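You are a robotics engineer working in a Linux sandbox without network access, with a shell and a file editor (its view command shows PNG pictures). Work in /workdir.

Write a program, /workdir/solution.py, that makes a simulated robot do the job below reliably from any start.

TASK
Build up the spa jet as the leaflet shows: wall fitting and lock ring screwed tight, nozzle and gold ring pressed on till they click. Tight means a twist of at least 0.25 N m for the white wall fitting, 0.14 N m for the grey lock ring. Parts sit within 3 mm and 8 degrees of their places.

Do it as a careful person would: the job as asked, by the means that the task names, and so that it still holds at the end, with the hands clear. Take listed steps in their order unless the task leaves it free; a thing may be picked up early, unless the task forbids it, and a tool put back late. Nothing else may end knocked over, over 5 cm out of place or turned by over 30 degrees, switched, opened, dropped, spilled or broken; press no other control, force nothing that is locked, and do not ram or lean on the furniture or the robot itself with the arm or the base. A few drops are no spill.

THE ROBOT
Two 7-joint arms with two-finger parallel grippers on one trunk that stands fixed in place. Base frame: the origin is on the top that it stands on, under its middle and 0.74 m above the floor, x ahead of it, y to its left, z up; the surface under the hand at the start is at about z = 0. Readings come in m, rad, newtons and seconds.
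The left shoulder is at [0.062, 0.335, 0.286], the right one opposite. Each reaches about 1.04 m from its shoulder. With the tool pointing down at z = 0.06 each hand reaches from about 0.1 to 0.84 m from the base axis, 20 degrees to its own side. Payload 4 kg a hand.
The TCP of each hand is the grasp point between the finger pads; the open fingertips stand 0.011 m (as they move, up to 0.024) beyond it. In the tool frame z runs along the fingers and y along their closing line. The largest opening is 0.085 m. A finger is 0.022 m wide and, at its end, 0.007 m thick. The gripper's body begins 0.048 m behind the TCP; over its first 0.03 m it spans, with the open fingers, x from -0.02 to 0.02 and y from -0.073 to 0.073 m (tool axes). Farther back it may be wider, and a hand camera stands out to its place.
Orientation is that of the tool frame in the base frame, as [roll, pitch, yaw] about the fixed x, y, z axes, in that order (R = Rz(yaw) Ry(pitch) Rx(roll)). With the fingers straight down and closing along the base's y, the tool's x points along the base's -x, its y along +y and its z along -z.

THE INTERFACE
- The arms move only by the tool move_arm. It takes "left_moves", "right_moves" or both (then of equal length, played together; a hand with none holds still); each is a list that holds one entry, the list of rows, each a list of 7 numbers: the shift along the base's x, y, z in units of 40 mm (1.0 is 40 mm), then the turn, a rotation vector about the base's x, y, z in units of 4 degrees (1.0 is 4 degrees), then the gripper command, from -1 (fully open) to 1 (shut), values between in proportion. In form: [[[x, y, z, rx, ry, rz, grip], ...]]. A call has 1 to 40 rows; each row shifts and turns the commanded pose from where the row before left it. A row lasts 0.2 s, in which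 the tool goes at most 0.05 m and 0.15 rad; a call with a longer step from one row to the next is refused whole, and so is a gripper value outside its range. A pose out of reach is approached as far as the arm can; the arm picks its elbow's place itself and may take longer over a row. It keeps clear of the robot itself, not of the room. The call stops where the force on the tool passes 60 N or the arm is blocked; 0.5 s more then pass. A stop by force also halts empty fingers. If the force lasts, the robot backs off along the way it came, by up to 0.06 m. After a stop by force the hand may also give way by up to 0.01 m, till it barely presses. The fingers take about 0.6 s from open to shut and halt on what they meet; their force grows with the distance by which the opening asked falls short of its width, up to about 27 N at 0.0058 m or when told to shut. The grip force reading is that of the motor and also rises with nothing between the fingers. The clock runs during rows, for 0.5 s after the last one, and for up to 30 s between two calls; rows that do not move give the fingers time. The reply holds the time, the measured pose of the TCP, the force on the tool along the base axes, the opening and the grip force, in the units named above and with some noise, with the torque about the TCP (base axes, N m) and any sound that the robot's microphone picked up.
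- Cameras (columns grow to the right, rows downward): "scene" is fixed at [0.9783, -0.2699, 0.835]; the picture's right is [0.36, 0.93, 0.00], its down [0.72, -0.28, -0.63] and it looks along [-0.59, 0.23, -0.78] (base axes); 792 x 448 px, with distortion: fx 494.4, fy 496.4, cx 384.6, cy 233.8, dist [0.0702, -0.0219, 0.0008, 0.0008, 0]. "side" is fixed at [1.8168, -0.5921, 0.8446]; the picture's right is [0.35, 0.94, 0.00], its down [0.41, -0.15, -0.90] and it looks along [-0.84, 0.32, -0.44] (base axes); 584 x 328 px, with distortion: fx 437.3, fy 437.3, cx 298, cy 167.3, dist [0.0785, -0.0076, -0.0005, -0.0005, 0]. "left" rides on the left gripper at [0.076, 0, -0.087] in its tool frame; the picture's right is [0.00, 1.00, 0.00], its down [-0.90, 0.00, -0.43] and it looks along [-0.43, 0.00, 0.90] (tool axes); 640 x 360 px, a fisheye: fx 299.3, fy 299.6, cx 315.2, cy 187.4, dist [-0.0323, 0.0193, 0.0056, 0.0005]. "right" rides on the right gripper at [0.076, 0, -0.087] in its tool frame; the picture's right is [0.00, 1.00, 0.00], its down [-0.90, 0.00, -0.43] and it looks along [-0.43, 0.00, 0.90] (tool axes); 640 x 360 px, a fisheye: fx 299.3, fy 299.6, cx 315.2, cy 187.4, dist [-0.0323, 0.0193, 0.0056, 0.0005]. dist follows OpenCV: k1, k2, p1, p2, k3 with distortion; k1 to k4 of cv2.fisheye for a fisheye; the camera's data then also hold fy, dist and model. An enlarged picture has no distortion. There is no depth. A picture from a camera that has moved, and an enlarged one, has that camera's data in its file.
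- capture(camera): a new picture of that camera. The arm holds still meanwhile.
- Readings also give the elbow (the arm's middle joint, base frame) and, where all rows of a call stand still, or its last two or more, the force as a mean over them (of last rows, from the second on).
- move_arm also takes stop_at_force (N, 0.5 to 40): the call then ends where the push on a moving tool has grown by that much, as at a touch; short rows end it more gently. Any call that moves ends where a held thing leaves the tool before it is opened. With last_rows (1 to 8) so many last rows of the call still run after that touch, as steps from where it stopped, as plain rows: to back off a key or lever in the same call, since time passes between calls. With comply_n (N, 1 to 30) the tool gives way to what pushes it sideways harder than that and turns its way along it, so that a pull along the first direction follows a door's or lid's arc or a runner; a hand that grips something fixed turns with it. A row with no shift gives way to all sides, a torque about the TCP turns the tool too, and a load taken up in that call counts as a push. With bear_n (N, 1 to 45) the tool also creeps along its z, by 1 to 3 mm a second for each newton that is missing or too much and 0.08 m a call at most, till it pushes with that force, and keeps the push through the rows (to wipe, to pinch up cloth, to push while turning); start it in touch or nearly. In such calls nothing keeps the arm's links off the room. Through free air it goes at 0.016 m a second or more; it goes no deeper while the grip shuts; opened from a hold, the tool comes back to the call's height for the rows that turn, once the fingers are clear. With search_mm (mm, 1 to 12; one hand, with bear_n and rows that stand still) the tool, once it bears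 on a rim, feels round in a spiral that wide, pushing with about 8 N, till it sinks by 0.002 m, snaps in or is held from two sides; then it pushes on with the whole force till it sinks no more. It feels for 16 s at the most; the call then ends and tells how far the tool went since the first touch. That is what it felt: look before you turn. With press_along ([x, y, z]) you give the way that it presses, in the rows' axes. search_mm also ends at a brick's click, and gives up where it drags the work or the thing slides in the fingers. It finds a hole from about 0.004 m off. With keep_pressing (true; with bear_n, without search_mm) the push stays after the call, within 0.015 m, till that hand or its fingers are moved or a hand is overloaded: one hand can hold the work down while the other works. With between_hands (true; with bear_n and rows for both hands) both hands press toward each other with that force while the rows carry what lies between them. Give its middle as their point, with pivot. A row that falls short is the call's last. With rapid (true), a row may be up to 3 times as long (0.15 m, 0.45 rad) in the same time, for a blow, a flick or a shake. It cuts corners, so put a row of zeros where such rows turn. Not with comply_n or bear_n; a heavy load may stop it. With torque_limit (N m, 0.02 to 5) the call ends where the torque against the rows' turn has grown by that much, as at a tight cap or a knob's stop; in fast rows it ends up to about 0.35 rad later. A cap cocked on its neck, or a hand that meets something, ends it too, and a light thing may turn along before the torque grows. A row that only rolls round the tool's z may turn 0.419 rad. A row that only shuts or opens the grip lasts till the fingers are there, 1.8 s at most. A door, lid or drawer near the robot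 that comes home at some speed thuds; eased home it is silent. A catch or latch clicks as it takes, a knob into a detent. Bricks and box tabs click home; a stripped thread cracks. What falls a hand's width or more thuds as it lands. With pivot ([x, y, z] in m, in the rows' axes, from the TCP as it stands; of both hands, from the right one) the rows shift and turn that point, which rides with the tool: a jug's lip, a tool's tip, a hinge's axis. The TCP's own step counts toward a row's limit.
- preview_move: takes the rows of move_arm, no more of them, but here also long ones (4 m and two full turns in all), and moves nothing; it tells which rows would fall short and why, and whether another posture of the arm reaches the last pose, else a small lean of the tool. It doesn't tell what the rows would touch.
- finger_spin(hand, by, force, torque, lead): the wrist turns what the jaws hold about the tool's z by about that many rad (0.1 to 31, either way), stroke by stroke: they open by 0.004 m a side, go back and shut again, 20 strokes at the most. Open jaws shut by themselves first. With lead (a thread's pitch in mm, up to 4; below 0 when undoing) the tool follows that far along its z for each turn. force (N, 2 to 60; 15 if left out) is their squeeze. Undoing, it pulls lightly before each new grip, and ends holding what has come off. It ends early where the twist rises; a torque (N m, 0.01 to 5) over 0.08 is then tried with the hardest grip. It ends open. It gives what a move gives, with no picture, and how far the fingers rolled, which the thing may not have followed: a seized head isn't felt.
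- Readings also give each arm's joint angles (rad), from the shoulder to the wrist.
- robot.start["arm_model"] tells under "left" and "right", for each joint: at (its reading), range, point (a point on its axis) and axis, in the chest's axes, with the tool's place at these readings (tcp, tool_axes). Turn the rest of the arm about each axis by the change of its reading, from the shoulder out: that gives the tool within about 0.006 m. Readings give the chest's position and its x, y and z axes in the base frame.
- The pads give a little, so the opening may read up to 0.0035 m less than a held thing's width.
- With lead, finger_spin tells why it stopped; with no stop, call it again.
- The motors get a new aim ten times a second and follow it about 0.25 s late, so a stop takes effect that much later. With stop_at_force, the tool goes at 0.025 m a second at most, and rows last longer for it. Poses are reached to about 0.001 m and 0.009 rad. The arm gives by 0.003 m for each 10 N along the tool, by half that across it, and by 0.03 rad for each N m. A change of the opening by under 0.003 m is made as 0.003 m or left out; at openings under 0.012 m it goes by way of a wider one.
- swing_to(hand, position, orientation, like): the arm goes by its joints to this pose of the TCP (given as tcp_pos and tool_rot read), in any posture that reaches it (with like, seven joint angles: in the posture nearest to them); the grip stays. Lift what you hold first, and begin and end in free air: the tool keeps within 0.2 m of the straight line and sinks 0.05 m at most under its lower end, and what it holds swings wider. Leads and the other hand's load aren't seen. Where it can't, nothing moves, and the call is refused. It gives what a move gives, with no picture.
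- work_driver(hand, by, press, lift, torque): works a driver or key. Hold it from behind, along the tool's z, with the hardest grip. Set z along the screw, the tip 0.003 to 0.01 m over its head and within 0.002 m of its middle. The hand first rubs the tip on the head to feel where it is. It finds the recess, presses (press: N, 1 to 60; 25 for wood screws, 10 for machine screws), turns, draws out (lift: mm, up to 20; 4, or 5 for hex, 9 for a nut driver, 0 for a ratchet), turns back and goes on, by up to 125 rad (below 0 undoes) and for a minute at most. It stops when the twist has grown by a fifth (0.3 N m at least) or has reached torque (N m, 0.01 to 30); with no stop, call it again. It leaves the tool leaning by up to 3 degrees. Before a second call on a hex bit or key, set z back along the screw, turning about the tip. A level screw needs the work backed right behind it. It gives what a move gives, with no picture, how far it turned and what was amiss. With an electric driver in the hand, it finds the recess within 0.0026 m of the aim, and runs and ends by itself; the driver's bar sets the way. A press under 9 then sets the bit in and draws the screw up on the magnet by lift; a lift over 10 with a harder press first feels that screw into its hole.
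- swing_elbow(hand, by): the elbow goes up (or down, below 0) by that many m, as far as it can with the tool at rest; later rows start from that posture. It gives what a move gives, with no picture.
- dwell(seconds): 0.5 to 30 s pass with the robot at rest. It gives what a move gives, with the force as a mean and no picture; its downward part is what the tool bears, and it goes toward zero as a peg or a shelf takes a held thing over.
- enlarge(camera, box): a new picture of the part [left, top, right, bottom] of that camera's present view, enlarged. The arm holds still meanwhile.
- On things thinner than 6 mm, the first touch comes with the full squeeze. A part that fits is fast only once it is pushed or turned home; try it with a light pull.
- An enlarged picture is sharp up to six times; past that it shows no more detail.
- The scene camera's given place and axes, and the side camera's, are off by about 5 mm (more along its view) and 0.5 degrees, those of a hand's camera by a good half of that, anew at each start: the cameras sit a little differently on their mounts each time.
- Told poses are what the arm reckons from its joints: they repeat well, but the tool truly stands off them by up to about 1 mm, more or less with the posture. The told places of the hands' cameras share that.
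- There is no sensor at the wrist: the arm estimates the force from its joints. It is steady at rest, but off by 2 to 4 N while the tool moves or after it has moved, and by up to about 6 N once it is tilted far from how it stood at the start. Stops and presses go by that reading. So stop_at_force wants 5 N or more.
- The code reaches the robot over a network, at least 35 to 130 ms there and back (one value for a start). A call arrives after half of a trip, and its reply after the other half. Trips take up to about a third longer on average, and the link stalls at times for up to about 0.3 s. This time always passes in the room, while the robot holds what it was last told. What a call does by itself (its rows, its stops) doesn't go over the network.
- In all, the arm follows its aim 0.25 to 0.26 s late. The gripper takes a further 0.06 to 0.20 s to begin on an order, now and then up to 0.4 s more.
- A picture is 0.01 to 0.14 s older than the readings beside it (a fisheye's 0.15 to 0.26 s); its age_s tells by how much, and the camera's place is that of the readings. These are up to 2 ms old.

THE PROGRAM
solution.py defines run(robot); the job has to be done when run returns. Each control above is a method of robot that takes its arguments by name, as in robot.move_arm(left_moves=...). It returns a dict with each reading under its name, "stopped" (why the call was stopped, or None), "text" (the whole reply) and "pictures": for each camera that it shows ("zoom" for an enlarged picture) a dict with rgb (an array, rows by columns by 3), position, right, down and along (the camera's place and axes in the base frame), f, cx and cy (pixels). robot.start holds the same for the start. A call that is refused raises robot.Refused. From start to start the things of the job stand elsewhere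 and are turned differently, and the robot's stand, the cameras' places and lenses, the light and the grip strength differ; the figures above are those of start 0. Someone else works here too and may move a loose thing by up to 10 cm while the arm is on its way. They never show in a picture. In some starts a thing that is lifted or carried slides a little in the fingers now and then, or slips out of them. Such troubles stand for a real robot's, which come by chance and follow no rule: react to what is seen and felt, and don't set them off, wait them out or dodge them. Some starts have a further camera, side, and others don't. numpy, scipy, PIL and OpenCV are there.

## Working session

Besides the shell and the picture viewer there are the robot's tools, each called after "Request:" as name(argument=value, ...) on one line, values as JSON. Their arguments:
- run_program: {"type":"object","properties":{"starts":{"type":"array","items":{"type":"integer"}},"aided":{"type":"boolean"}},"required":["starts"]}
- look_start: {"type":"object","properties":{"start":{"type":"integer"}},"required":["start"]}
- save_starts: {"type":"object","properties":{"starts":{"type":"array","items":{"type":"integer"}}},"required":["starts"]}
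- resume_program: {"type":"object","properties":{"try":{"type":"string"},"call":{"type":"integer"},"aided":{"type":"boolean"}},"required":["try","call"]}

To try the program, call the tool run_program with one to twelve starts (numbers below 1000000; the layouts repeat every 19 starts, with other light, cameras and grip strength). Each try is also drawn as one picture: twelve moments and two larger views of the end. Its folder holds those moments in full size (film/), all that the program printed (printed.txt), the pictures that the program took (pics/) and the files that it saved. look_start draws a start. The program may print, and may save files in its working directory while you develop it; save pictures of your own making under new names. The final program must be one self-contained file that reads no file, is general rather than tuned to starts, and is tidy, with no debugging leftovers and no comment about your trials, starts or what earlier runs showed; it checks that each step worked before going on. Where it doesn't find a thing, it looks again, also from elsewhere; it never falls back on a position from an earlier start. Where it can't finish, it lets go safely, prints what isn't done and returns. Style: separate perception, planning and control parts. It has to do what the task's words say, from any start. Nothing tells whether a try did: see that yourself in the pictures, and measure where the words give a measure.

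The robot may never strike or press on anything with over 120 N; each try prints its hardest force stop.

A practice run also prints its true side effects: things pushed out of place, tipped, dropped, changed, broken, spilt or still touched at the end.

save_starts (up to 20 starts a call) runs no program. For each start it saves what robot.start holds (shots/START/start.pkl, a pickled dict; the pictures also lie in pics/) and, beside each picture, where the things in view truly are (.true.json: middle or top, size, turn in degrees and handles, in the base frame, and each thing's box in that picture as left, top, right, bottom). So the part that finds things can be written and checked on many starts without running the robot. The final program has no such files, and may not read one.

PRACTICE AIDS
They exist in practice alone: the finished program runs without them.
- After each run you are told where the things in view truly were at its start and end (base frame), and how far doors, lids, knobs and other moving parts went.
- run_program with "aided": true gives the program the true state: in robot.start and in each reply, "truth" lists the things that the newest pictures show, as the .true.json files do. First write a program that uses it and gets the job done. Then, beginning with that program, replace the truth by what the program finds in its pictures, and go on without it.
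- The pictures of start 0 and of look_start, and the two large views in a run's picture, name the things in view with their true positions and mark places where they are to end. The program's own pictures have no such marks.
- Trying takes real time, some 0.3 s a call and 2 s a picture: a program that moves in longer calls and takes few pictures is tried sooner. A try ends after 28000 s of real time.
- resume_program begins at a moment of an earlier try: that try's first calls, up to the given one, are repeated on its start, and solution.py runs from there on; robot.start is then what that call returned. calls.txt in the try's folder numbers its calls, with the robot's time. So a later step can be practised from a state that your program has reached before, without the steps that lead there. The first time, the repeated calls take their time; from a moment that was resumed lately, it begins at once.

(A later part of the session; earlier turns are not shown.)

```bash
cd /workdir && cat src/d_planning.py
```

```text
# ======================================================================================
# Planning
# ======================================================================================

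WRIST_TO_TCP = 0.31
ROUTES_AT_ONCE = 48


class Chain:
    """Kinematics of one arm, for many postures at once."""

    def __init__(self, start, hand):
        model = start["arm_model"][hand]
        origin, chest = np.array(start["chest position"]), np.array(start["chest axes"]).T
        self.zero = np.array(model["at"])
        self.low, self.high = np.array(model["range"]).T
        self.points = np.array(model["point"]) @ chest.T + origin
        self.axes = np.array([unit(chest @ axis) for axis in model["axis"]])
        self.tcp = chest @ model["tcp"] + origin
        self.tool = Rotation.from_matrix(chest @ np.array(model["tool_axes"]).T).as_matrix()
        self.cross = np.array([np.cross(np.eye(3), axis) for axis in self.axes])

    def forward(self, postures):
        """TCP, tool axes, joint points and joint axes."""
        angles = np.atleast_2d(postures) - self.zero
        rotation, offset = np.tile(np.eye(3), (len(angles), 1, 1)), np.zeros((len(angles), 3))
        points, axes = [], []
        for point, axis, cross, angle in zip(self.points, self.axes, self.cross, angles.T[:, :, None, None]):
            points.append(rotation @ point + offset)
            axes.append(rotation @ axis)
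            rotation = rotation @ (np.eye(3) + np.sin(angle) * cross + (1 - np.cos(angle)) * (cross @ cross))
            offset = points[-1] - rotation @ point
        return rotation @ self.tcp + offset, rotation @ self.tool, np.stack(points, 1), np.stack(axes, 1)

    def follow(self, postures, poses, rounds=3):
        """The postures that reach the poses with the least joint motion, and by how much they miss."""
        wanted = tool_axes(poses[:, 3], poses[:, 4])
        for remaining in range(rounds, -1, -1):
            tcp, tool, points, axes = self.forward(postures)
            error = np.hstack([poses[:, :3] - tcp, 0.15 * np.cross(tool, wanted, axis=1).sum(2)])
            if not remaining:
                return postures, np.linalg.norm(error, axis=1)
            jacobian = np.concatenate([np.cross(axes, tcp[:, None] - points), 0.3 * axes], 2)
            normal = jacobian.transpose(0, 2, 1) @ jacobian + 2e-4 * np.eye(6)
            postures = postures + np.clip((jacobian @ np.linalg.solve(normal, error[..., None]))[..., 0], -0.4, 0.4)

    def limit_margin(self, postures):
        return np.minimum(postures - self.low, self.high - postures).min(-1)

    def link_balls(self, postures):
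        """Balls (x, y, z, radius) that cover the arm from its shoulder to its wrist."""
        points = self.forward(postures)[2]
        share = np.linspace(0, 1, 7)[1:, None]
        upper = points[:, 1:2] + share * (points[:, 3:4] - points[:, 1:2])
        fore = points[:, 3:4] + share * (points[:, 5:6] - points[:, 3:4])
        centres = np.concatenate([upper, fore], 1)
        return np.concatenate([centres, np.full((*centres.shape[:2], 1), 0.062)], 2)

    def column_balls(self):
        x, y = self.points[0, :2]
        return np.array([[x, y, z, 0.055] for z in np.arange(0.0, 0.2, 0.03)]
                        + [[x, y, z, 0.066] for z in (0.22, 0.26, 0.3)])


def hand_balls(opening):
    """Balls that cover fingers, gripper, cameras and wrist, in the tool frame."""
    tip, half = fingertip_reach(opening), opening / 2
    balls = [[0.082, 0, -0.097, 0.024], [0.055, 0, -0.112, 0.014], [-0.048, 0, -0.095, 0.024],
             [-0.048, 0, -0.12, 0.024], [0, 0, -0.09, 0.028], [0, 0, -0.122, 0.042]]
    balls += [[0, 0, z, 0.048] for z in (-0.16, -0.2, -0.24, -0.28)]
    for side in (-1, 1):
        for x in (-0.0075, 0.0075):
            balls += [[x, side * (half + 0.0035), tip - back, 0.0035] for back in (0.0035, 0.012, 0.022, 0.032)]
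        balls += [[0, side * (half + 0.006), tip - back, 0.008] for back in (0.014, 0.026)]
        balls += [[0, side * (half + 0.012), tip - 0.048, 0.016], [0, side * 0.02, -0.068, 0.021],
                  [0, side * (0.04 + 0.4 * half), tip - 0.07, 0.018], [0, side * 0.05, -0.085, 0.02],
                  [0.058, side * 0.025, -0.15, 0.026]]
    return np.array(balls)


def carried(balls, poses):
    """Balls of the tool frame as they stand in the base frame at each of the poses."""
    centres = poses[:, None, :3] + balls[:, :3] @ tool_axes(poses[:, 3], poses[:, 4]).transpose(0, 2, 1)
    return np.concatenate([centres, np.broadcast_to(balls[:, 3:], (*centres.shape[:2], 1))], 2)


def room_above_table(balls, poses):
    return (carried(balls, poses)[..., 2] - balls[:, 3] - np.where(balls[:, 3] > 0.01, 0.004, 0)).min(1)


MAST_BALLS = np.array([[-0.18 * share, 0, 0.1 + 0.65 * share, 0.028] for share in np.linspace(0, 1, 20)]
                      + [[0, 0, z, 0.05] for z in (0.01, 0.04, 0.07)]
                      + [[x, 0, 0.1, 0.034] for x in (-0.07, -0.035, 0.02, 0.05)] + [[-0.15, 0, 0.85, 0.1]])


def gap_to_balls(balls, others):
    flat = balls.reshape(-1, 4)
    squares = (flat[:, :3] ** 2).sum(1)[:, None] + (others[:, :3] ** 2).sum(1) - 2 * flat[:, :3] @ others[:, :3].T
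    gaps = (np.sqrt(np.maximum(squares, 0)) - others[:, 3]).min(1) - flat[:, 3]
    return gaps.reshape(balls.shape[:-1])


@dataclass
class Route:
    """Tool poses to pass in straight lines, what speaks against them, and the number of the goal they lead to."""
    poses: np.ndarray
    cost: float
    choice: int


class Planner:
    """Chooses, among the ways to do a step, the one that keeps best clear of limits and obstacles."""

    def __init__(self, start, scene):
        self.chains = {hand: Chain(start, hand) for hand in HANDS}
        self.first_postures = {hand: np.array(start[f"{hand}_joint angles"]) for hand in HANDS}
        self.scene = scene

    def robot_balls(self, hand, posture, opening=FULL_OPENING):
        chain = self.chains[hand]
        tcp, tool = (value[0] for value in chain.forward(posture)[:2])
        in_tool = hand_balls(opening)
        gripper = np.column_stack([tcp + in_tool[:, :3] @ tool.T, in_tool[:, 3]])
        return np.vstack([chain.column_balls(), chain.link_balls(posture)[0], gripper[in_tool[:, 3] > 0.007]])

    def hand_room(self, poses, balls, ignore):
        """Room that the hand has to spare among the things on the table, at each pose."""
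        above_table = room_above_table(balls, poses)
        return np.where(above_table < 0, above_table, self.scene.room(carried(balls, poses), ignore).min(1))

    def robot_room(self, hand, postures, poses, balls, other):
        """Room to spare between the arm and the rest of the robot, the wall and the leaflet."""
        chain = self.chains[hand]
        links, gripper = chain.link_balls(postures), carried(balls[balls[:, 3] > 0.007], poses)
        fixed = np.vstack([MAST_BALLS, other])
        own = np.minimum(gap_to_balls(gripper, chain.column_balls()).min(1),
                         gap_to_balls(links[:, 8:], chain.column_balls()).min(1))
        upper_arm = np.linalg.norm(gripper[:, :, None, :3] - links[:, None, :3, :3], axis=3) - gripper[:, :, None, 3]
        robot = np.minimum.reduce([own, upper_arm.min((1, 2)) - 0.06, gap_to_balls(links, fixed).min(1),
                                   gap_to_balls(gripper, fixed).min(1)])
        return np.minimum(robot - 0.008, self.scene.room_to_walls(links).min(1))

    def judge(self, hand, postures, poses, balls, other, ignore):
        """For postures at poses: the room to spare, the margin to the joints' limits, and how awkward they are."""
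        near_things, near_robot = self.hand_room(poses, balls, ignore), self.robot_room(hand, postures, poses, balls, other)
        margins = self.chains[hand].limit_margin(postures)
        strains = (3 * np.maximum(0, 0.35 - margins) + np.maximum(0, 0.5 - postures[:, 3])
                   + np.maximum(0, 0.35 - np.abs(postures[:, 5]))
                   + 60 * np.maximum(0, 0.015 - near_things) + 20 * np.maximum(0, 0.05 - near_robot))
        return np.minimum(near_things, near_robot), margins, strains

    def awkwardness(self, poses, balls):
        """How awkward each pose is for the arm that it suits better; 4 if neither can take it."""
        least = np.full(len(poses), 4.0)
        for hand, other in (HANDS, HANDS[::-1]):
            fine = self.plausible(hand, poses[:, None], balls)
            if fine.any():
                postures, miss = self.chains[hand].follow(np.tile(self.first_postures[hand], (fine.sum(), 1)), poses[fine], 12)
                rooms, margins, strains = self.judge(hand, postures, poses[fine], balls, self.chains[other].column_balls(), ())
                least[fine] = np.minimum(least[fine], np.where((miss < 0.002) & (rooms > 0) & (margins > 0.1), strains, 4))
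        return least

    def trace(self, hand, posture, routes, balls, other, ignore=()):
        """Follows routes (route, corner, pose) as the arm would. Gives their costs.

        A route that begins too close to something or to a joint's limit passes if it gets no closer.
        """
        count = len(routes)
        alive, postures, costs = np.arange(count), np.tile(posture, (count, 1)), np.zeros(count)
        room, margin, _ = self.judge(hand, postures[:1], routes[:1, 0], balls, other, ignore)
        rooms, margins = np.full(count, room[0] - 0.002), np.full(count, margin[0] - 0.12)
        for corner in range(1, routes.shape[1]):
            legs = routes[:, corner] - routes[:, corner - 1]
            steps = math.ceil(np.abs(legs[alive] / [0.025, 0.025, 0.025, 0.2, 0.12]).max(initial=0.01))
            worst = np.zeros(count)
            least_room, least_margin = np.minimum(rooms - 0.001, 0), np.minimum(margins - 0.02, 0.08)
            for share in np.linspace(0, 1, steps + 1)[1:]:
                if not len(alive):
                    break
                poses = routes[alive, corner - 1] + share * legs[alive]
                reached, miss = self.chains[hand].follow(postures[alive], poses)
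                rooms[alive], margins[alive], strains = self.judge(hand, reached, poses, balls, other, ignore)
                jump = np.abs(reached - postures[alive]).max(1)
                worst[alive], postures[alive] = np.maximum(worst[alive], strains), reached
                alive = alive[(miss < 0.002) & (reached[:, 3] > 0.16) & (jump < 0.7)
                              & (margins > least_margin)[alive] & (rooms > least_room)[alive]]
            costs += worst / 2 + 0.6 * np.linalg.norm(legs[:, :3], axis=1) + 0.06 * np.abs(legs[:, 3:]).sum(1)
        costs[np.setdiff1d(np.arange(count), alive)] = np.inf
        return costs

    def stretch(self, hand, poses):
        """The line from the arm's shoulder to its wrist at each pose."""
        wrists = poses[..., :3] - WRIST_TO_TCP * tool_axes(poses[..., 3], poses[..., 4])[..., 2]
        return wrists - self.chains[hand].points[1]

    def plausible(self, hand, goals, balls, ignore=()):
        """Tells quickly which goals (a goal is a run of poses) are in reach and clear of the things."""
        stretch = np.linalg.norm(self.stretch(hand, goals), axis=2)
        fine = (stretch.min(1) > 0.27) & (stretch.max(1) < 0.728)
        if fine.any():
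            room = self.hand_room(goals[fine].reshape(-1, 5), balls, ignore)
            fine[fine] = room.reshape(-1, goals.shape[1]).min(1) > 0
        return fine

    def corners(self, hand, pose, goal, rise, bend):
        """A route's corners: it rises, crosses by way of a middle, and comes down on the goal's first pose."""
        height = min(max(pose[2], goal[0, 2], min(pose[2], goal[0, 2]) + rise), 0.2 + rise)
        leave, arrive = (shifted(end, max(height - end[2], 0) * UP) for end in (pose, goal[0]))
        between = np.array([leave, (leave + arrive) / 2 + bend, arrive])
        stretch = self.stretch(hand, between)
        length, ends = np.linalg.norm(stretch, axis=1), np.linalg.norm(self.stretch(hand, np.array([pose, goal[0]])), axis=1)
        allowed = np.clip(length, np.minimum(0.36, [ends[0], 1, ends[1]]), np.maximum(0.69, [ends[0], 0, ends[1]]))
        between[:, :3] += stretch * (allowed / length - 1)[:, None]
        return np.vstack([pose, between, goal])

    def best_route(self, hand, posture, pose, goals, balls, other, ignore=(), penalties=0.0):
        """The cheapest route found from a pose to one of the goals, or None. Plain routes are tried first."""
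        goals = np.array(goals, float)
        penalties = np.broadcast_to(penalties, len(goals))
        sense = -np.sign(self.chains[hand].forward(posture)[3][0, 6] @ tool_axes(*pose[3:])[:, 2])
        targets = []
        for choice in np.flatnonzero(self.plausible(hand, goals, balls, ignore)):
            for lap in (0, -2 * math.pi, 2 * math.pi):
                sweep = wrap(goals[choice, 0, 3] - pose[3]) + lap
                if abs(posture[6] + sense * sweep) < 4.4:
                    targets.append((choice, goals[choice] + [0, 0, 0, pose[3] + sweep - goals[choice, 0, 3], 0]))
        if not targets:
            return None
        targets.sort(key=lambda target: penalties[target[0]])
        chance, best = np.random.default_rng(0), None
        for attempt in range(8):
            if attempt < 2:
                batch = [(*target, 0.09 * attempt, 0) for target in targets[:ROUTES_AT_ONCE]]
            else:
                batch = [(*targets[int(len(targets) * chance.random() ** 2)], chance.uniform(0, 0.22),
                          chance.normal(0, [0.1, 0.1, 0.07, 0.5, 0.3])) for _ in range(ROUTES_AT_ONCE)]
            options = np.array([self.corners(hand, pose, *entry[1:]) for entry in batch])
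            costs = self.trace(hand, posture, options, balls, other, ignore) + penalties[[entry[0] for entry in batch]]
            index = costs.argmin()
            if costs[index] < (best.cost if best else np.inf):
                best = Route(options[index], costs[index], batch[index][0])
            if best and best.cost < penalties[targets[0][0]] + 1.0 + 0.5 * attempt:
                break
        return best


# ---- Grasps and set-downs ------------------------------------------------------------

# For each part: its width in the jaws, the height of its waist, and that of the fingertips when it is fitted.
HOLDS = {"nozzle": (0.012, 0.028, 0.027), "gasket": (0.008, 0.003, 0.0), "fitting": (0.0564, 0.0175, 0.0135),
         "seat": (0.0315, 0.009, 0.0125), "eyeball": (0.0138, 0.0173, 0.030), "lock": (0.049, 0.016, 0.008),
         "gold": (0.0575, 0.006, 0.002)}
GASKET_WALL = 0.0248
UPRIGHT = 20 * DEG
HALFWAY_TILTS = {name: degrees * DEG for name, degrees in
                 (("nozzle", 90), ("fitting", 100), ("seat", 90), ("eyeball", 103), ("lock", 90), ("gold", 78))}
YAWS = np.arange(24) * 15 * DEG
LEANS = np.array([0, -15, 15, -30, 30, -42, 42, -52, 52]) * DEG


@dataclass
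class Grasp:
    """A tool pose round a part, the width that it finds and the opening that it comes with.

    The next tilt is what the part is to be set down with; None if it can go onto the body as it is held.
    """
    pose: np.ndarray
    width: float
    opening: float
    next_tilt: float = None
    penalty: float = 0.0


def opening_for(name):
    return 0.02 if name == "gasket" else 2 * SHAPES[name].radius + 0.012


def in_tool_at(thing, pose):
    axes = tool_axes(*pose[3:])
    return thing.moved(axes.T, -axes.T @ pose[:3])


def pads_over(point, floor, yaw, lean, width, side=0):
    """The pose at which the pads cover a point, with their lowest corner just clear of the floor under it."""
    low_side = 0.008 * np.clip(lean / (30 * DEG), -1, 1)
    clear = floor + (0.0 if side else 0.0018) + (PAD_HALF_WIDTH - abs(low_side)) * abs(math.sin(lean))
    return pose_at([*point[:2], max(point[2] - 0.008, clear)], yaw, lean, [low_side, side * GASKET_WALL, fingertip_reach(width)])


def grasps_across(thing, yaw, lean, **more):
    """The grasp across a part's waist; for the gasket, the grasps on its wall to either side."""
    width, waist, tip_height = HOLDS[thing.name]
    sides = (-1, 1) if thing.name == "gasket" else (0,)
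    if thing.tilt < UPRIGHT and lean == 0:
        poses = [pose_at(thing.at(tip_height), yaw, 0, [0, side * GASKET_WALL, fingertip_reach(width)]) for side in sides]
    else:
        width = 2 * thing.shape.radius if thing.name == "eyeball" else width
        poses = [pads_over(thing.at(waist), thing.bottom, yaw, lean, width, side) for side in sides]
    return [Grasp(pose, width, opening_for(thing.name), **more) for pose in poses]


def level_yaws(thing):
    """The yaws at which the jaws close square to a part's axis."""
    return YAWS if math.sin(thing.tilt) < 0.14 else thing.direction + np.array([0, math.pi])


def fitting_grasps(thing):
    """Grasps from straight above on an upright part."""
    return [grasp for yaw in level_yaws(thing) for grasp in grasps_across(thing, yaw, 0)]


def righting_grasps(thing):
    """Leaning grasps that turn a lying part upright, or one that is upside down onto its side."""
    next_tilt = 0.0 if thing.tilt < 125 * DEG else HALFWAY_TILTS[thing.name]
    grasps = []
    for direction in YAWS if math.sin(thing.tilt) < 0.14 else [thing.direction]:
        for sense, offset in lattice([1, -1], np.array([0, 7, -7, 14, -14]) * DEG):
            grasps += grasps_across(thing, direction + (sense < 0) * math.pi, sense * (offset - (thing.tilt - next_tilt) / 2),
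                                    next_tilt=next_tilt, penalty=5 * abs(offset))
    ends = [set_down_pose(in_tool_at(thing, grasp.pose), np.zeros(3), 0, next_tilt) for grasp in grasps]
    rooms = room_above_table(hand_balls(grasps[0].opening), np.array(ends))
    return [grasp for grasp, room in zip(grasps, rooms) if room > 0.001]


def useful_grasps(thing):
    return fitting_grasps(thing) if thing.tilt < UPRIGHT else righting_grasps(thing)


def fetching_grasps(thing):
    """Grasps with which a part can be brought to a better place as it lies."""
    return [grasp for lean in LEANS for yaw in level_yaws(thing)
            for grasp in grasps_across(thing, yaw, lean, next_tilt=thing.resting_tilt, penalty=4 * abs(lean))]


def endwise_grasps(thing):
    """Grasps on the two ends of a lying part."""
    length = thing.shape.height * math.sin(thing.tilt) + 0.002
    return [Grasp(pads_over(thing.middle, thing.bottom, thing.direction + side, lean, length), length, length + 0.012,
                  thing.resting_tilt, 4 * abs(lean))
            for lean in LEANS for side in (math.pi / 2, -math.pi / 2) if math.sin(thing.tilt) > 0.94]


def approach(grasp, thing):
    """The pose from which the jaws come down round a part, and the grasp's own."""
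    tips = grasp.pose[2] - fingertip_reach(grasp.opening) * math.cos(grasp.pose[4])
    lift = max(thing.top - tips, 0) + 0.012 + PAD_HALF_WIDTH * abs(math.sin(grasp.pose[4]))
    return [shifted(backed_off(grasp.pose, 0.01), lift * UP), shifted(grasp.pose, 0.002 * UP)]


def upright_lean(held):
    """The lean of the tool at which a held part (given in the tool frame) stands upright."""
    return math.atan2(-held.axis[0], -held.axis[2])


def held_balls(held):
    """Points round a held part, as small balls of the tool frame."""
    outline = cv2.convexHull(np.float32(held.shape.outline))[:, 0]
    points = held.foot + np.vstack([ring(radius, height, 8) for radius, height in outline[:: len(outline) // 5 + 1]]) @ held.axes.T
    return np.column_stack([points, np.full(len(points), 0.0005)])


def free_spots(scene, shoulders, count=8):
    """Places on the table with much room round them, where a hand can work from straight above."""
    spots = on_table(scene.table, 0.025, border=0.12)
    balls = np.column_stack([spots[:, :2], np.zeros((len(spots), 2))])
    room = np.minimum(scene.room(balls), gap_to_balls(balls, np.vstack([MAST_BALLS, [[*at[:2], 0, 0.1] for at in shoulders]])))
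    distances = np.array([np.linalg.norm(spots[:, :2] - at[:2], axis=1) for at in shoulders])
    worth = np.minimum(room, 0.1) - 0.5 * np.maximum(np.abs(distances - 0.45).min(0) - 0.06, 0) \
        - 0.05 * np.linalg.norm(spots[:, :2] - scene.body[:2], axis=1)
    chosen = []
    while len(chosen) < count and worth.max() > 0:
        chosen.append(spots[worth.argmax()])
        worth[np.linalg.norm(spots - chosen[-1], axis=1) < 0.09] = 0
    return chosen


def set_down_pose(held, spot, yaw, tilt):
    """The tool pose at which a held part rests on a spot with a tilt."""
    if abs(held.axis[1]) > 0.7:
        lean = math.atan2(-held.middle[0], 0.016)
    else:
        lean = min((wrap(upright_lean(held) - sense * tilt) for sense in (1, -1)), key=abs)
    thing = held.moved(tool_axes(yaw, lean), np.zeros(3))
    return np.array([*(spot[:2] - thing.middle[:2]), -thing.bottom, yaw, lean])


def set_down_choices(planner, held, tilt):
    """Spots and yaws for setting down a held part, with how awkward each leaves it for the next grasp."""
    spots = free_spots(planner.scene, [chain.points[1] for chain in planner.chains.values()])
    choices, penalties = [(spot, yaw) for spot in spots for yaw in YAWS], []
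    model = resting(held.name, np.zeros(3), tilt, 0.0)
    grasps = useful_grasps(model)
    poses, extras = np.array([grasp.pose for grasp in grasps]), np.array([grasp.penalty for grasp in grasps])
    lying = math.sin(tilt) > 0.14
    for spot in spots:
        places = [[*spot[:2], held.moved(tool_axes(*set_down_pose(held, spot, yaw, tilt)[3:]), 0).direction]
                  for yaw in (YAWS if lying else YAWS[:1])]
        next_poses = np.concatenate([placed(poses, places), poses[:, 3:] + np.array(places)[:, None, 2:] * [1, 0]], axis=2)
        strains = planner.awkwardness(next_poses.reshape(-1, 5), hand_balls(grasps[0].opening)).reshape(len(places), -1)
        penalties += list(np.broadcast_to((strains + extras).min(1), len(YAWS)))
    return choices, np.array(penalties)
```

```bash
cd /workdir && cat src/e_control.py
```

```text
# ======================================================================================
# Control
# ======================================================================================

PARKING = ((0.42, 0.3, 0.78, 65), (0.52, 0.3, 0.72, 65), (0.42, 0.36, 0.7, 50), (0.55, 0.36, 0.68, 80))


class Arm:
    """Moves one arm through tool poses, takes its camera's pictures and keeps its newest readings."""

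    def __init__(self, robot, hand, readings):
        self.robot, self.hand, self.readings = robot, hand, readings
        self.grip, self.mount, self.parked = -1.0, np.zeros(6), False
        self.held = self.held_quality = self.dropped = self.body_axis = None
        self.sounds = ""

    def read(self, name):
        return np.array(self.readings[f"{self.hand}_{name}"])

    @property
    def position(self):
        return self.read("tcp_pos")

    @property
    def axes(self):
        return Rotation.from_euler("xyz", self.read("tool_rot")).as_matrix()

    @property
    def pose(self):
        axes = self.axes
        yaw = math.atan2(-axes[0, 1], axes[1, 1])
        return np.array([*self.position, yaw, math.atan2(axes[:, 2] @ heading(yaw), -axes[2, 2])])

    @property
    def posture(self):
        return self.read("joint angles")

    @property
    def opening(self):
        return float(self.read("gripper_width"))

    @property
    def tip_height(self):
        return self.position[2] + fingertip_reach(self.opening) * self.axes[2, 2]

    def call(self, control, **arguments):
        try:
            reply = getattr(self.robot, control)(**arguments)
        except self.robot.Refused as refusal:
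            raise Trouble(f"{control} was refused: {refusal}") from None
        self.readings.update({key: value for key, value in reply.items() if key.startswith(HANDS)})
        self.sounds += f" {reply.get('heard', '')}"
        return reply

    def send(self, rows, **options):
        return self.call("move_arm", **{f"{self.hand}_moves": [np.array(rows, float).tolist()]}, **options)

    def still_rows(self, count):
        return count * [[0, 0, 0, 0, 0, 0, self.grip]]

    def rows_through(self, poses, speed):
        """Rows that lead from where the tool is through the poses, turning the short way, at a speed in m/s."""
        rows, position, axes, last = [], self.position, self.axes, self.pose
        for pose in poses:
            leg = np.append(pose[:3] - last[:3], wrap(pose[3:] - last[3:]))
            count = math.ceil(max(np.linalg.norm(leg[:3]) / (0.2 * speed), math.hypot(*leg[3:]) / 0.135))
            if np.abs(leg).max() < 1e-4 and rows:
                continue
            for share in np.linspace(0, 1, max(count, 1) + 1)[1:]:
                step = last + share * leg
                step_axes = tool_axes(*step[3:])
                rotation = Rotation.from_matrix(step_axes @ axes.T).as_rotvec()
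                rows.append([*((step[:3] - position) / 0.04), *(rotation / (4 * DEG)), self.grip])
                position, axes = step[:3], step_axes
            last = pose
        return rows

    def move(self, *poses, speed=0.2, settle=1, **options):
        """Goes through the poses. Tells whether it ended on a touch that was asked for."""
        self.parked = False
        for _ in range(3):
            rows = self.rows_through(poses, speed) + self.still_rows(settle)
            for first in range(0, len(rows), 40):
                stopped = self.send(rows[first:first + 40], **options)["stopped"]
                self.check_hold()
                if stopped and "stop_at_force" in options:
                    return True
                if stopped:
                    raise Trouble(stopped)
            poses, miss = poses[-1:], np.linalg.norm(self.position - poses[-1][:3])
            if miss < 0.004 or "stop_at_force" in options:
                return False
            if miss > 0.03:
                break
        raise Trouble(f"the {self.hand} arm fell short")

    def move_exactly(self, pose, tolerance=0.3 * MM):
        for _ in range(4):
            self.move(pose, speed=0.06)
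            if np.linalg.norm((self.position - pose[:3]) * [1, 1, 0.5]) < tolerance:
                break

    def feel_down(self, distance, force=5):
        """Goes slowly down till it touches, by the distance at most. Tells whether it touched."""
        return self.move(shifted(self.pose, -distance * UP), speed=0.008, settle=0, stop_at_force=force)

    def rise_to(self, height, speed=0.08):
        """Goes straight up till the fingertips are at a height."""
        if height > self.tip_height:
            self.move(shifted(self.pose, (height - self.tip_height) * UP), speed=speed, settle=2)

    def set_opening(self, opening):
        self.grip = float(np.clip(1 - 2 * opening / FULL_OPENING, -1, 1))
        self.held = None
        self.send(self.still_rows(1))

    def check_hold(self):
        if self.held is not None and self.opening < 0.003:
            self.dropped, self.held = self.in_base(self.held), None
            raise Trouble(f"the {self.dropped.name} slipped out of the fingers")

    def in_tool(self, thing):
        return thing.moved(self.axes.T, -self.axes.T @ self.position)

    def in_base(self, thing):
        return thing.moved(self.axes, self.position)

    @property
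    def jaws(self):
        return Jaws(self.position, self.axes, self.opening)

    def enlarged(self, point, radius):
        """An enlarged picture of what lies within the radius of a point."""
        camera = dict(self.robot.start["pictures"][self.hand])
        right, down, along = (self.axes @ CAMERA_AXES).T
        camera.update(position=self.position + self.axes @ CAMERA_IN_TOOL, right=right, down=down, along=along)
        view = View(camera, self.mount)
        half = max(45.0, radius * view.pixels_per_metre(point))
        centre = np.clip(view.project(point), 30, view.size - 30)
        box = [*np.maximum(centre - half, 0), *np.minimum(centre + half, view.size)]
        return self.call("enlarge", camera=self.hand, box=[int(edge) for edge in box])["pictures"]["zoom"]

    def gauge(self, point, radius, others=()):
        return Gauge(View(self.enlarged(point, radius), self.mount), self.jaws, others)


class Bench:
    """Both arms at the table. One works at a time, and the other waits high up on its own side."""

    def __init__(self, robot):
        readings = dict(robot.start)
        self.robot, self.scene = robot, Scene()
        self.planner = Planner(robot.start, self.scene)
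        self.arms = [Arm(robot, hand, readings) for hand in HANDS]

    def other(self, arm):
        return self.arms[1 - self.arms.index(arm)]

    def balls_of(self, arm):
        return self.planner.robot_balls(arm.hand, arm.posture, arm.opening)

    def view(self, picture, arm=None):
        """A picture with its kinds of surface told apart."""
        robot = np.vstack([MAST_BALLS, *map(self.balls_of, self.arms)])
        return View(picture, arm.mount).classify(robot, arm.jaws) if arm else View(picture).classify(robot)

    def capture(self, arm=None):
        camera = arm.hand if arm else "scene"
        return self.view(self.robot.capture(camera=camera)["pictures"][camera], arm)

    def route(self, arm, goals, ignore=(), penalties=0.0, opening=None, alone=False):
        balls = hand_balls(arm.opening if opening is None else opening)
        if arm.held is not None:
            balls = np.vstack([balls, held_balls(arm.held)])
        other = self.other(arm)
        in_the_way = self.planner.chains[other.hand].column_balls() if alone else self.balls_of(other)
        return self.planner.best_route(arm.hand, arm.posture, arm.pose, goals, balls, in_the_way, ignore, penalties)

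    def follow(self, arm, route):
        """Goes as far as the goal's first pose, and gives all the goal's poses."""
        legs = zip(route.poses[:4], route.poses[1:5])
        poses = [pose for start, end in legs for pose in ([(start + end) / 2, end] if abs(end[3] - start[3]) > 3 else [end])]
        arm.move(*poses, speed=0.2 if arm.held is None else 0.15, settle=2)
        return route.poses[4:]

    def park(self, arm):
        if not arm.parked:
            side = 1 if arm.hand == "left" else -1
            goals = [[[x, side * y, z, side * yaw * DEG, (lean if yaw < 90 else -lean) * DEG]]
                     for x, y, z, lean in PARKING for yaw in (0, 25, -25, 130, 155, 180, 205)]
            route = self.route(arm, goals)
            if route is None:
                raise OutOfReach(f"the {arm.hand} arm can't get out of the way")
            self.follow(arm, route)
            arm.parked = True

    def go(self, arms, goals, opening=None, **options):
        """Takes the best placed of the arms to one of the goals. Gives that arm, the goal's poses and its number."""
        if len(arms) > 1:
            routes = {arm: self.route(arm, goals, opening=opening, alone=not self.other(arm).parked, **options) for arm in arms}
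            arms = sorted((arm for arm in arms if routes[arm]), key=lambda arm: routes[arm].cost + 0.3 * arm.parked)
        for arm in arms:
            self.park(self.other(arm))
            route = self.route(arm, goals, opening=opening, **options)
            if route is not None:
                if arm.held is None and opening is not None and abs(opening - arm.opening) > 0.002:
                    arm.set_opening(opening)
                return arm, self.follow(arm, route), route.choice
        raise OutOfReach("there is no safe route")
```

```bash
cd /workdir && cat src/f_job.py
```

```text
# ======================================================================================
# The job
# ======================================================================================

GOOD_FIT, FAIR_FIT, POOR_FIT = 0.68, 0.6, 0.5


class Finder:
    """Finds the things on the table and measures where the loose parts lie."""

    def __init__(self, bench):
        self.bench, self.scene = bench, bench.scene
        self.surveys, self.leads = 0, {}

    def read_start_pictures(self):
        pictures = self.bench.robot.start["pictures"]
        views = [self.bench.view(pictures[arm.hand], arm) for arm in self.bench.arms] + [self.bench.view(pictures["scene"])]
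        self.find_surroundings(views)

    def find_surroundings(self, views):
        scene = self.scene
        scene.table = find_table(views)
        if scene.table is None:
            raise Trouble("the table is not to be seen")
        leaflet = find_leaflet(views, scene.table)
        if leaflet is not None:
            scene.leaflet, scene.wall = leaflet, wall_behind(leaflet, scene.table)

    def overview(self):
        """Pictures of the whole table from both hands; each time from other places."""
        views, variant = [], self.surveys % 3
        self.surveys += 1
        for arm in sorted(self.bench.arms, key=lambda arm: arm.parked):
            side = 1 if arm.hand == "left" else -1
            for ahead, lean in ((0.24, -20), (0.48, 5)):
                offsets = lattice([0, 0.04, -0.04], [0, -0.06, -0.14], [0, 0.3, -0.3])
                goals = [[pose_at([ahead + x + 0.07 * variant, side * (0.14 + y - 0.1 * (variant == 1)), 0.48],
                                  side * (yaw + 0.4 * variant), lean * DEG, CAMERA_IN_TOOL)] for x, y, yaw in offsets]
                try:
                    self.bench.go([arm], goals, FULL_OPENING, penalties=np.abs(offsets) @ [6, 5, 1])
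                    views.append(self.bench.capture(arm))
                except OutOfReach:
                    pass
        return views + [self.bench.capture()] * (variant > 0 or len(views) < 4)

    def survey(self):
        """Finds the fixtures and all the parts."""
        scene = self.scene
        for _ in range(3):
            views = self.overview()
            self.find_surroundings(views)
            if scene.leaflet is not None:
                hide_leaflet(views, scene.leaflet)
            scene.body, scene.block = find_body(views, scene.table), find_block(views, scene.table)
            if scene.body is not None:
                return self.note_parts(views, PARTS)
        raise Trouble("the jet body is not to be found")

    def note_parts(self, views, names):
        for name in names:
            self.scene.things.pop(name, None)
        for name in sorted(names, key=("seat", "nozzle", "gold", "gasket", "fitting", "lock", "eyeball").index):
            self.leads[name] = sight(views, self.scene, name, on_table(self.scene.table, 0.004))
            if self.leads[name]:
                note_sighting(views, self.scene, name, self.leads[name].pop(0))

    def calibrate(self, arm):
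        """Learns the hand camera's mount, and where this arm has the body's axis, from all round the flange."""
        side, sightings = (1 if arm.hand == "left" else -1), []
        for yaw, distance in ((20, 0.075), (110, 0.04), (200, 0.075), (280, 0.04)):
            flange = np.array([*self.scene.body[:2], FLANGE_HEIGHT])
            goals = [[pose_at(flange, side * (yaw + offset) * DEG, 0, [0, 0, distance])] for offset in (0, -20, 20, -40, 40)]
            try:
                self.bench.go([arm], goals, FULL_OPENING, penalties=np.array([0, 0.5, 0.5, 1, 1]))
            except OutOfReach:
                continue
            picture = arm.enlarged(flange, 0.046)
            guesses = [Thing("body", flange + (offset * MM - FLANGE_HEIGHT) * UP) for offset in range(-12, 13, 2)]
            body, quality = Gauge(View(picture), arm.jaws).measure(guesses, 0.018, lambda _: freedoms(shifts=(5, 5, 5)), 8)
            if quality > 0.65:
                sightings.append((picture, body.at(FLANGE_HEIGHT)))
        if len(sightings) < 2:
            raise Trouble(f"the {arm.hand} hand can't measure the jet body")
        arm.mount, axis = fit_mount(sightings)
        arm.body_axis, self.scene.body[:2] = np.append(axis, 0.0), axis

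    def hover(self, place, distance, earlier_yaws):
        """Takes a hand over a place. It looks from a new side, and not across the body."""
        leans, yaws = lattice(LEANS, YAWS[::2]).T
        goals = [[pose_at([*place[:2], 0.025], yaw, lean, [0, 0, distance])] for lean, yaw in zip(leans, yaws)]
        cameras = np.array([goal[0][:3] + tool_axes(*goal[0][3:]) @ CAMERA_IN_TOOL for goal in goals])
        sight_lines = np.linspace([[*place[:2], 0.015]] * len(goals), cameras, 12)
        blocked = self.scene.room_to_body(np.insert(sight_lines, 3, 0.015, axis=2)).min(0)
        penalties = 4 * np.abs(leans) + 100 * np.maximum(-blocked, 0) + sum(np.cos(yaws - yaw) for yaw in earlier_yaws)
        return self.bench.go(self.bench.arms, goals, FULL_OPENING, penalties=penalties)[0]

    def measure(self, arm, name, place):
        """Measures a part at a place that the hand is over. Gives the part or None."""
        point, radius = np.array([*place[:2], 0.015]), SHAPES[name].radius
        gauge = arm.gauge(point, radius + 0.03)
        levels = self.scene.levels_near(place, radius + 0.02)
        fits = [gauge.measure(resting_guesses(name, place, level), 0.014, resting_freedoms) for level in levels]
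        thing, quality = max(fits, key=lambda fit: fit[1])
        if quality < 0.8:
            other = gauge.measure(askew_guesses(name, point, gauge.view.eye), 0.018, askew_freedoms, finalists=10)
            if other[1] > quality + 0.12 and other[0].bottom > -0.003:
                thing, quality = other
        return thing if quality > GOOD_FIT else None

    def inspect(self, name, place):
        """Looks closely at a place, and follows the part if it shows nearby. Gives the part or None."""
        distance, yaws = 0.075, []
        for _ in range(5):
            arm = self.hover(place, distance, yaws)
            view = self.bench.capture(arm)
            follow_moved_parts(view, self.scene, name)
            seen = sight([view], self.scene, name, around(place, 0.13))
            seen = [spot for spot in seen if np.linalg.norm(spot[:2] - place[:2]) < 0.02] + seen
            shift = np.linalg.norm(seen[0][:2] - place[:2]) if seen else 0.0
            if seen:
                place = seen[0]
                note_sighting([view], self.scene, name, place)
            if distance > 0.1 and not seen:
                break
            if distance > 0.1 or shift > 0.025:
                distance = 0.075
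                continue
            thing = self.measure(arm, name, place)
            if thing is not None or len(yaws) == 2:
                return thing
            distance, yaws = 0.075 if seen else 0.18, yaws + [arm.pose[3]]
        return None

    def locate(self, name):
        """Measures where a loose part lies. If it isn't where it was, the table is searched again."""
        for search in range(4):
            if search:
                fitted = [thing.name for thing in self.scene.stack]
                self.note_parts(self.overview(), [part for part in PARTS if part not in fitted])
            known = [self.scene.things[name].middle] if name in self.scene.things else []
            for place in known + self.leads.pop(name, []):
                try:
                    thing = self.inspect(name, place)
                except OutOfReach:
                    continue
                if thing is not None:
                    self.scene.things[name] = thing
                    return thing
        raise Lost(f"the {name} is not to be found")


class Handler:
    """Picks up the parts, first bringing them upright and within easy reach if need be."""

    def __init__(self, bench, finder):
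        self.bench, self.finder, self.scene = bench, finder, bench.scene

    def fetch(self, name):
        """Gives an arm that holds the part upright, from straight above."""
        for _ in range(5):
            arm, grasp = self.pick(self.finder.locate(name))
            if grasp.next_tilt is None:
                return arm
            self.set_down(arm, grasp.next_tilt)
        raise Trouble(f"the {name} won't stand upright within reach")

    def reach_for(self, thing):
        """Takes a hand over a part, for the most useful grasp in reach. Gives the arm, its pose and the grasp."""
        ignore = [thing.name] + [name for name, (_, box) in self.scene.supports.items() if thing.bottom > box[2] - 0.003]
        for grasps in useful_grasps(thing), fetching_grasps(thing), endwise_grasps(thing):
            if grasps:
                with contextlib.suppress(OutOfReach):
                    arm, poses, choice = self.bench.go(
                        self.bench.arms, [approach(grasp, thing) for grasp in grasps], grasps[0].opening,
                        ignore=ignore, penalties=np.array([grasp.penalty for grasp in grasps]))
                    return arm, poses[0], grasps[choice]
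        raise OutOfReach(f"the fingers can't get at the {thing.name}")

    def confirm(self, arm, thing):
        """Measures a part again just before it is gripped."""
        gauge = arm.gauge(thing.middle, thing.spread + 0.012)
        seen, quality = gauge.measure([thing], 0.005, resting_freedoms)
        if quality < FAIR_FIT or np.linalg.norm(seen.middle - thing.middle) > 0.005:
            raise Trouble(f"the {thing.name} has been moved")
        return seen

    def pick(self, thing):
        """Lifts a part. Gives the arm and the grasp."""
        arm, above, grasp = self.reach_for(thing)
        seen = self.confirm(arm, thing)
        try:
            self.grip(arm, seen, shifted(grasp.pose, (seen.middle - thing.middle) * [1, 1, 0]), grasp.width)
        except Trouble:
            arm.set_opening(grasp.opening)
            arm.move(above, speed=0.06)
            raise
        del self.scene.things[thing.name]
        arm.move(shifted(arm.pose, 0.012 * UP), shifted(above, 0.004 * UP), speed=0.06)
        return arm, grasp

    def grip(self, arm, thing, pose, width):
        """Comes down round a part, closes the jaws and measures how it sits in them."""
        name = thing.name
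        if arm.move(shifted(pose, 0.003 * UP), speed=0.025, settle=0, stop_at_force=8):
            raise Trouble(f"the fingers met something beside the {name}")
        if name == "gasket":
            arm.move_exactly(shifted(pose, 0.003 * UP), 0.6 * MM)
            if arm.feel_down(0.004):
                arm.move(shifted(arm.pose, 0.3 * MM * UP))
        else:
            arm.move_exactly(pose, 0.5 * MM)
        thing = self.confirm(arm, thing)
        arm.set_opening(0.0)
        arm.send(arm.still_rows(1))
        if abs(arm.opening - width) > (0.006 if name == "nozzle" else 0.004):
            raise Trouble(f"the jaws did not close on the {name} as expected")
        if name != "gasket":
            held = arm.in_tool(thing)
            between_pads = held.middle if abs(held.axis[1]) > 0.7 else held.at(HOLDS[name][1])
            thing = thing.shifted(-between_pads[1] * arm.axes[:, 1])
        gauge = arm.gauge(thing.middle, thing.spread + 0.012)
        seen, quality = gauge.measure([thing], 0.002, lambda _: held_freedoms(name, arm.axes, 1.5, 0.3, 2))
        if quality < POOR_FIT:
            raise Trouble(f"the {name} does not sit well in the fingers")
        arm.held, arm.held_quality = arm.in_tool(seen), quality

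    def measure_held(self, arm, gauge):
        """Measures again how a part sits in the fingers, as it may have slid or tipped in them."""
        thing, axes = arm.in_base(arm.held), arm.axes
        seen, quality = gauge.choose([thing], held_freedoms(thing.name, axes, 0.7, 0.3, 2))
        pads = arm.position + 0.8 * fingertip_reach(arm.opening) * axes[:, 2]
        changes = lattice([0, -6, 6, -14, 14, -24, 24], [0, 2, 4, 6, 9, 12])
        guesses = [thing.turned(tip * DEG * axes[:, 1], pads).shifted(-drop * MM * UP) for tip, drop in changes]
        if quality < 0.9 * arm.held_quality:
            seen, quality = gauge.choose(guesses, held_freedoms(thing.name, axes, 0.7, 1.2, 4), np.abs(changes) @ [0.002, 0.01])
        if quality < 0.75 * arm.held_quality:
            other = gauge.measure(guesses, 0.006, lambda _: held_freedoms(thing.name, axes, 3, 2, 5), finalists=6)
            seen, quality = other if other[1] > quality + 0.05 else (seen, quality)
        if quality < POOR_FIT:
            return None
        arm.held, arm.held_quality = arm.in_tool(seen), quality
        return seen

    def set_down(self, arm, tilt):
        """Sets the held part down on a free spot, with the given tilt."""
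        choices, penalties = set_down_choices(self.bench.planner, arm.held, tilt)
        goals = [[shifted(set_down_pose(arm.held, *choice, tilt), height * UP) for height in (0.03, 0.005)] for choice in choices]
        choice = choices[self.bench.go([arm], goals, penalties=penalties)[2]]
        thing = arm.in_base(arm.held)
        if self.measure_held(arm, arm.gauge(thing.middle, thing.spread + 0.015)):
            pose = set_down_pose(arm.held, *choice, tilt)
            if room_above_table(hand_balls(arm.opening), pose[None])[0] > -0.003:
                arm.move(shifted(pose, 0.01 * UP), speed=0.06)
        self.let_go_below(arm)

    def let_go_below(self, arm):
        """Lowers the held part till it touches, opens the jaws and draws back."""
        arm.feel_down(arm.in_base(arm.held).bottom + 0.009)
        thing = self.scene.things[arm.held.name] = arm.in_base(arm.held)
        arm.set_opening(max(opening_for(thing.name), arm.opening + 0.01))
        clear = backed_off(arm.pose, 0.012)
        arm.move(clear, shifted(clear, (thing.top - thing.bottom + 0.005) * UP), speed=0.08)

    def free_hand(self, arm):
        """Puts down what a hand still holds after a failed step, and notes where a part has slipped out."""
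        if arm.held is not None:
            with contextlib.suppress(Trouble):
                arm.move(arm.pose, settle=3)
                self.set_down(arm, arm.in_base(arm.held).resting_tilt)
        if arm.held is not None:
            with contextlib.suppress(Trouble):
                self.let_go_below(arm)
        if arm.dropped is not None:
            thing, arm.dropped = arm.dropped, None
            if np.linalg.norm(thing.middle[:2] - self.scene.body[:2]) > 0.07:
                self.scene.things[thing.name] = resting(thing.name, thing.middle)


# For each part: the height of its foot when it is home, the height below which it has gone in,
# and the part on the body that shows best past it while it is held over the body.
SEATS = {"nozzle": (0.055, 0.0635, "body"), "gasket": (0.084, 0.0895, "body"), "fitting": (0.0737, 0.0855, "body"),
         "seat": (0.095, 0.104, "fitting"), "eyeball": (0.101, 0.1045, "seat"), "lock": (0.0972, 0.1072, "seat"),
         "gold": (0.1151, 0.123, "lock")}
TWISTS = {"fitting": 0.34, "lock": 0.2}
THREAD_PITCH = 3.0
SNAP_FITS = ("nozzle", "gold")


class Builder:
    """Puts the parts on the body one after the other, and checks each."""

    def __init__(self, robot):
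        self.bench = Bench(robot)
        self.scene, self.finder = self.bench.scene, Finder(self.bench)
        self.handler = Handler(self.bench, self.finder)

    def stack_at(self, axis):
        return [thing.shifted(axis) for thing in self.scene.stack]

    def align(self, arm):
        """Measures the held part and the body in one picture. Gives the body's axis."""
        thing, stack = arm.in_base(arm.held), self.stack_at(arm.body_axis)
        gauge = arm.gauge((thing.middle + arm.body_axis + 0.09 * UP) / 2, 0.05)
        thing = self.handler.measure_held(arm, gauge)
        if thing is None or abs(upright_lean(arm.held)) > 15 * DEG:
            raise Trouble(f"the {arm.held.name} has slid too far in the fingers")
        mark = stack.pop([part.name for part in stack].index(SEATS[thing.name][2]))
        gauge.others = stack + [thing]
        seen, quality = gauge.choose([mark], freedoms(shifts=(0.7, 0.7, 0.2)))
        return seen.foot * [1, 1, 0] if quality > FAIR_FIT else arm.body_axis

    def insert(self, arm):
        """Brings the held part onto the body till it has gone in and touches. Gives the body's axis."""
        name, top = arm.held.name, self.scene.stack_top
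        home, entered, _ = SEATS[name]
        self.bench.go([arm], [[pose_at(arm.body_axis + (top + gap) * UP, yaw, upright_lean(arm.held), arm.held.foot)
                               for gap in (0.018, 0.011)] for yaw in YAWS])
        for _ in range(3):
            axis = self.align(arm)
            pose = pose_at(axis, arm.pose[3], upright_lean(arm.held), arm.held.foot)
            arm.move_exactly(shifted(pose, (top + 0.004) * UP), 0.5 * MM)
            if top > entered + 0.01:
                if not arm.move(shifted(pose, (entered + 0.006) * UP), speed=0.025, settle=0, stop_at_force=6):
                    arm.move_exactly(shifted(pose, (entered + 0.005) * UP))
            arm.feel_down(arm.in_base(arm.held).foot[2] - home + 0.002, 8 if name in SNAP_FITS else 6)
            if arm.in_base(arm.held).foot[2] < entered:
                return axis
            arm.move(shifted(pose, (top + 0.018) * UP), speed=0.06, settle=2)
        raise Trouble(f"the {name} won't go in")

    def put_on(self, name):
        """Fetches a part and brings it onto the body. Gives the arm, which still holds it, and the part."""
        arm = self.handler.fetch(name)
        axis = self.insert(arm)
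        return arm, Thing(name, axis + arm.in_base(arm.held).foot[2] * UP)

    def centre(self, arm, thing):
        """Closes the jaws on a part that sits askew on the body, from two sides in turn. They stay closed."""
        name, clear = thing.name, max(self.scene.stack_top, thing.top) + 0.012
        width = 2 * thing.shape.radius if name == "gasket" else HOLDS[name][0]
        tips = {"nozzle": 0.088, "gasket": 0.082}.get(name, thing.foot[2] + HOLDS[name][2])
        opening, yaws = min(FULL_OPENING, width + 0.024), YAWS
        for _ in range(2):
            arm.set_opening(opening)
            arm.rise_to(clear)
            self.bench.go([arm], [[pose_at(arm.body_axis + clear * UP, yaw, 0, [0, 0, fingertip_reach(opening)])] for yaw in yaws])
            pose = pose_at(arm.body_axis + tips * UP, arm.pose[3], 0, [0, 0, fingertip_reach(width)])
            if not arm.move(pose, speed=0.025, stop_at_force=6):
                arm.move_exactly(pose)
                arm.set_opening(width if name == "gasket" else 0.0)
            yaws = arm.pose[3] + np.array([-90, 90]) * DEG
        return Thing(name, arm.body_axis + thing.foot[2] * UP)

    def press(self, arm, name):
        """Presses the part in the jaws home, harder each time till it clicks."""
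        for force in (0, 24, 32, 40):
            if force:
                arm.feel_down(0.028, force)
            if any(sound in hand.sounds for hand in self.bench.arms for sound in ("snap", "click")):
                return
        raise Trouble(f"the {name} has not clicked")

    def screw(self, arm, thing):
        """Turns a part on its thread till it is tight. If it binds early, it is undone again."""
        name, (width, _, tip_height) = thing.name, HOLDS[thing.name]
        arm.set_opening(width + 0.012)
        arm.move_exactly(pose_at(thing.at(tip_height), arm.pose[3], 0, [0, 0, fingertip_reach(width)]))
        home = arm.position[2] + SEATS[name][0] - thing.foot[2]
        rolled = 0.0
        for _ in range(5):
            by = np.clip((arm.position[2] - home + 0.004) / (THREAD_PITCH * MM) * 2 * math.pi, 1, 30)
            reply = arm.call("finger_spin", hand=arm.hand, by=float(by), force=15, torque=TWISTS[name], lead=THREAD_PITCH)
            rolled += reply["fingers rolled"]
            if "rose to the torque" in (reply["stopped"] or ""):
                break
        else:
            raise Trouble(f"the {name} has not come tight")
        if arm.position[2] > home + 0.003:
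            arm.call("finger_spin", hand=arm.hand, by=-min(rolled + 2, 15), force=30, lead=-THREAD_PITCH)
            raise Trouble(f"the {name} has bound on its thread")

    def look_on_body(self, name, arms):
        """Measures a part that is on the body. Gives the arm that looked, and the part or None."""
        home, top = SEATS[name][0], self.scene.stack_top
        crown = np.array([*self.scene.body[:2], max(top, home + SHAPES[name].height)])
        arm = self.bench.go(arms, [[pose_at(crown, yaw, 0, [0, 0, 0.055])] for yaw in YAWS], FULL_OPENING)[0]
        thing = Thing(name, arm.body_axis + home * UP)
        gauge = arm.gauge(thing.middle, 0.045, self.stack_at(arm.body_axis))
        rises = np.arange(0, 13, 2)
        guesses = [thing.shifted(rise * MM * UP) for rise in rises]
        seen, quality = gauge.choose(guesses, freedoms(shifts=(0.4, 0.4, 1.5), turns=(2, 2, 0)), 0.005 * rises)
        if quality < 0.8:
            tips = [angle * DEG * heading(direction) for angle in (8, 18) for direction in YAWS[::3]]
            guesses += [guess.turned(tip, guess.middle) for guess in guesses[::2] for tip in tips]
            other = gauge.measure(guesses, 0.008, lambda _: freedoms(shifts=(2, 2, 2), turns=(5, 5, 0)), finalists=8)
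            seen, quality = other if other[1] > max(quality + 0.1, 0.78) else (seen, quality)
        return arm, seen if quality > GOOD_FIT else None

    def is_home(self, arm, thing):
        miss = thing.middle - Thing(thing.name, arm.body_axis + SEATS[thing.name][0] * UP).middle
        return np.linalg.norm(miss) < 0.0025 and thing.tilt < 5 * DEG

    def add(self, name):
        """One try at a part. It goes on from the body if an earlier try has left the part there."""
        arm, thing = (None, None) if name in self.scene.things else self.look_on_body(name, self.bench.arms)
        arm, thing = self.put_on(name) if thing is None else (arm, self.centre(arm, thing))
        try:
            if name in SNAP_FITS:
                self.press(arm, name)
            if name in TWISTS:
                self.screw(arm, thing)
        finally:
            arm.set_opening(max(arm.opening, HOLDS[name][0]) + (0.004 if name == "nozzle" else 0.012))
            arm.rise_to(max(self.scene.stack_top, thing.top) + 0.012)
        arm, thing = self.look_on_body(name, [arm])
        if thing is None or not self.is_home(arm, thing):
            raise Trouble(f"the {name} does not sit in its place")
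        self.scene.stack.append(Thing(name, SEATS[name][0] * UP))

    def build(self):
        self.finder.read_start_pictures()
        self.finder.survey()
        for arm in sorted(self.bench.arms, key=lambda arm: arm.parked):
            self.finder.calibrate(arm)
        for name in PARTS:
            for arm in self.bench.arms:
                arm.sounds = ""
            for _ in range(8):
                try:
                    self.add(name)
                    break
                except Lost:
                    raise
                except Trouble as trouble:
                    print(f"{name}: {trouble}")
                    for arm in self.bench.arms:
                        self.handler.free_hand(arm)
            else:
                raise Trouble(f"the {name} could not be fitted")

    def finish(self):
        """Takes the hands clear and tells how far the job is done."""
        for arm in self.bench.arms:
            try:
                self.bench.park(arm)
            except Trouble as trouble:
                print(trouble)
        missing = PARTS[len(self.scene.stack) - 1:]
        print("Not done: " + ", ".join(missing) if missing else "The spa jet is built up.")


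def run(robot):
    builder = Builder(robot)
    try:
        builder.build()
    except Trouble as trouble:
        print(f"Giving up: {trouble}")
    builder.finish()
```

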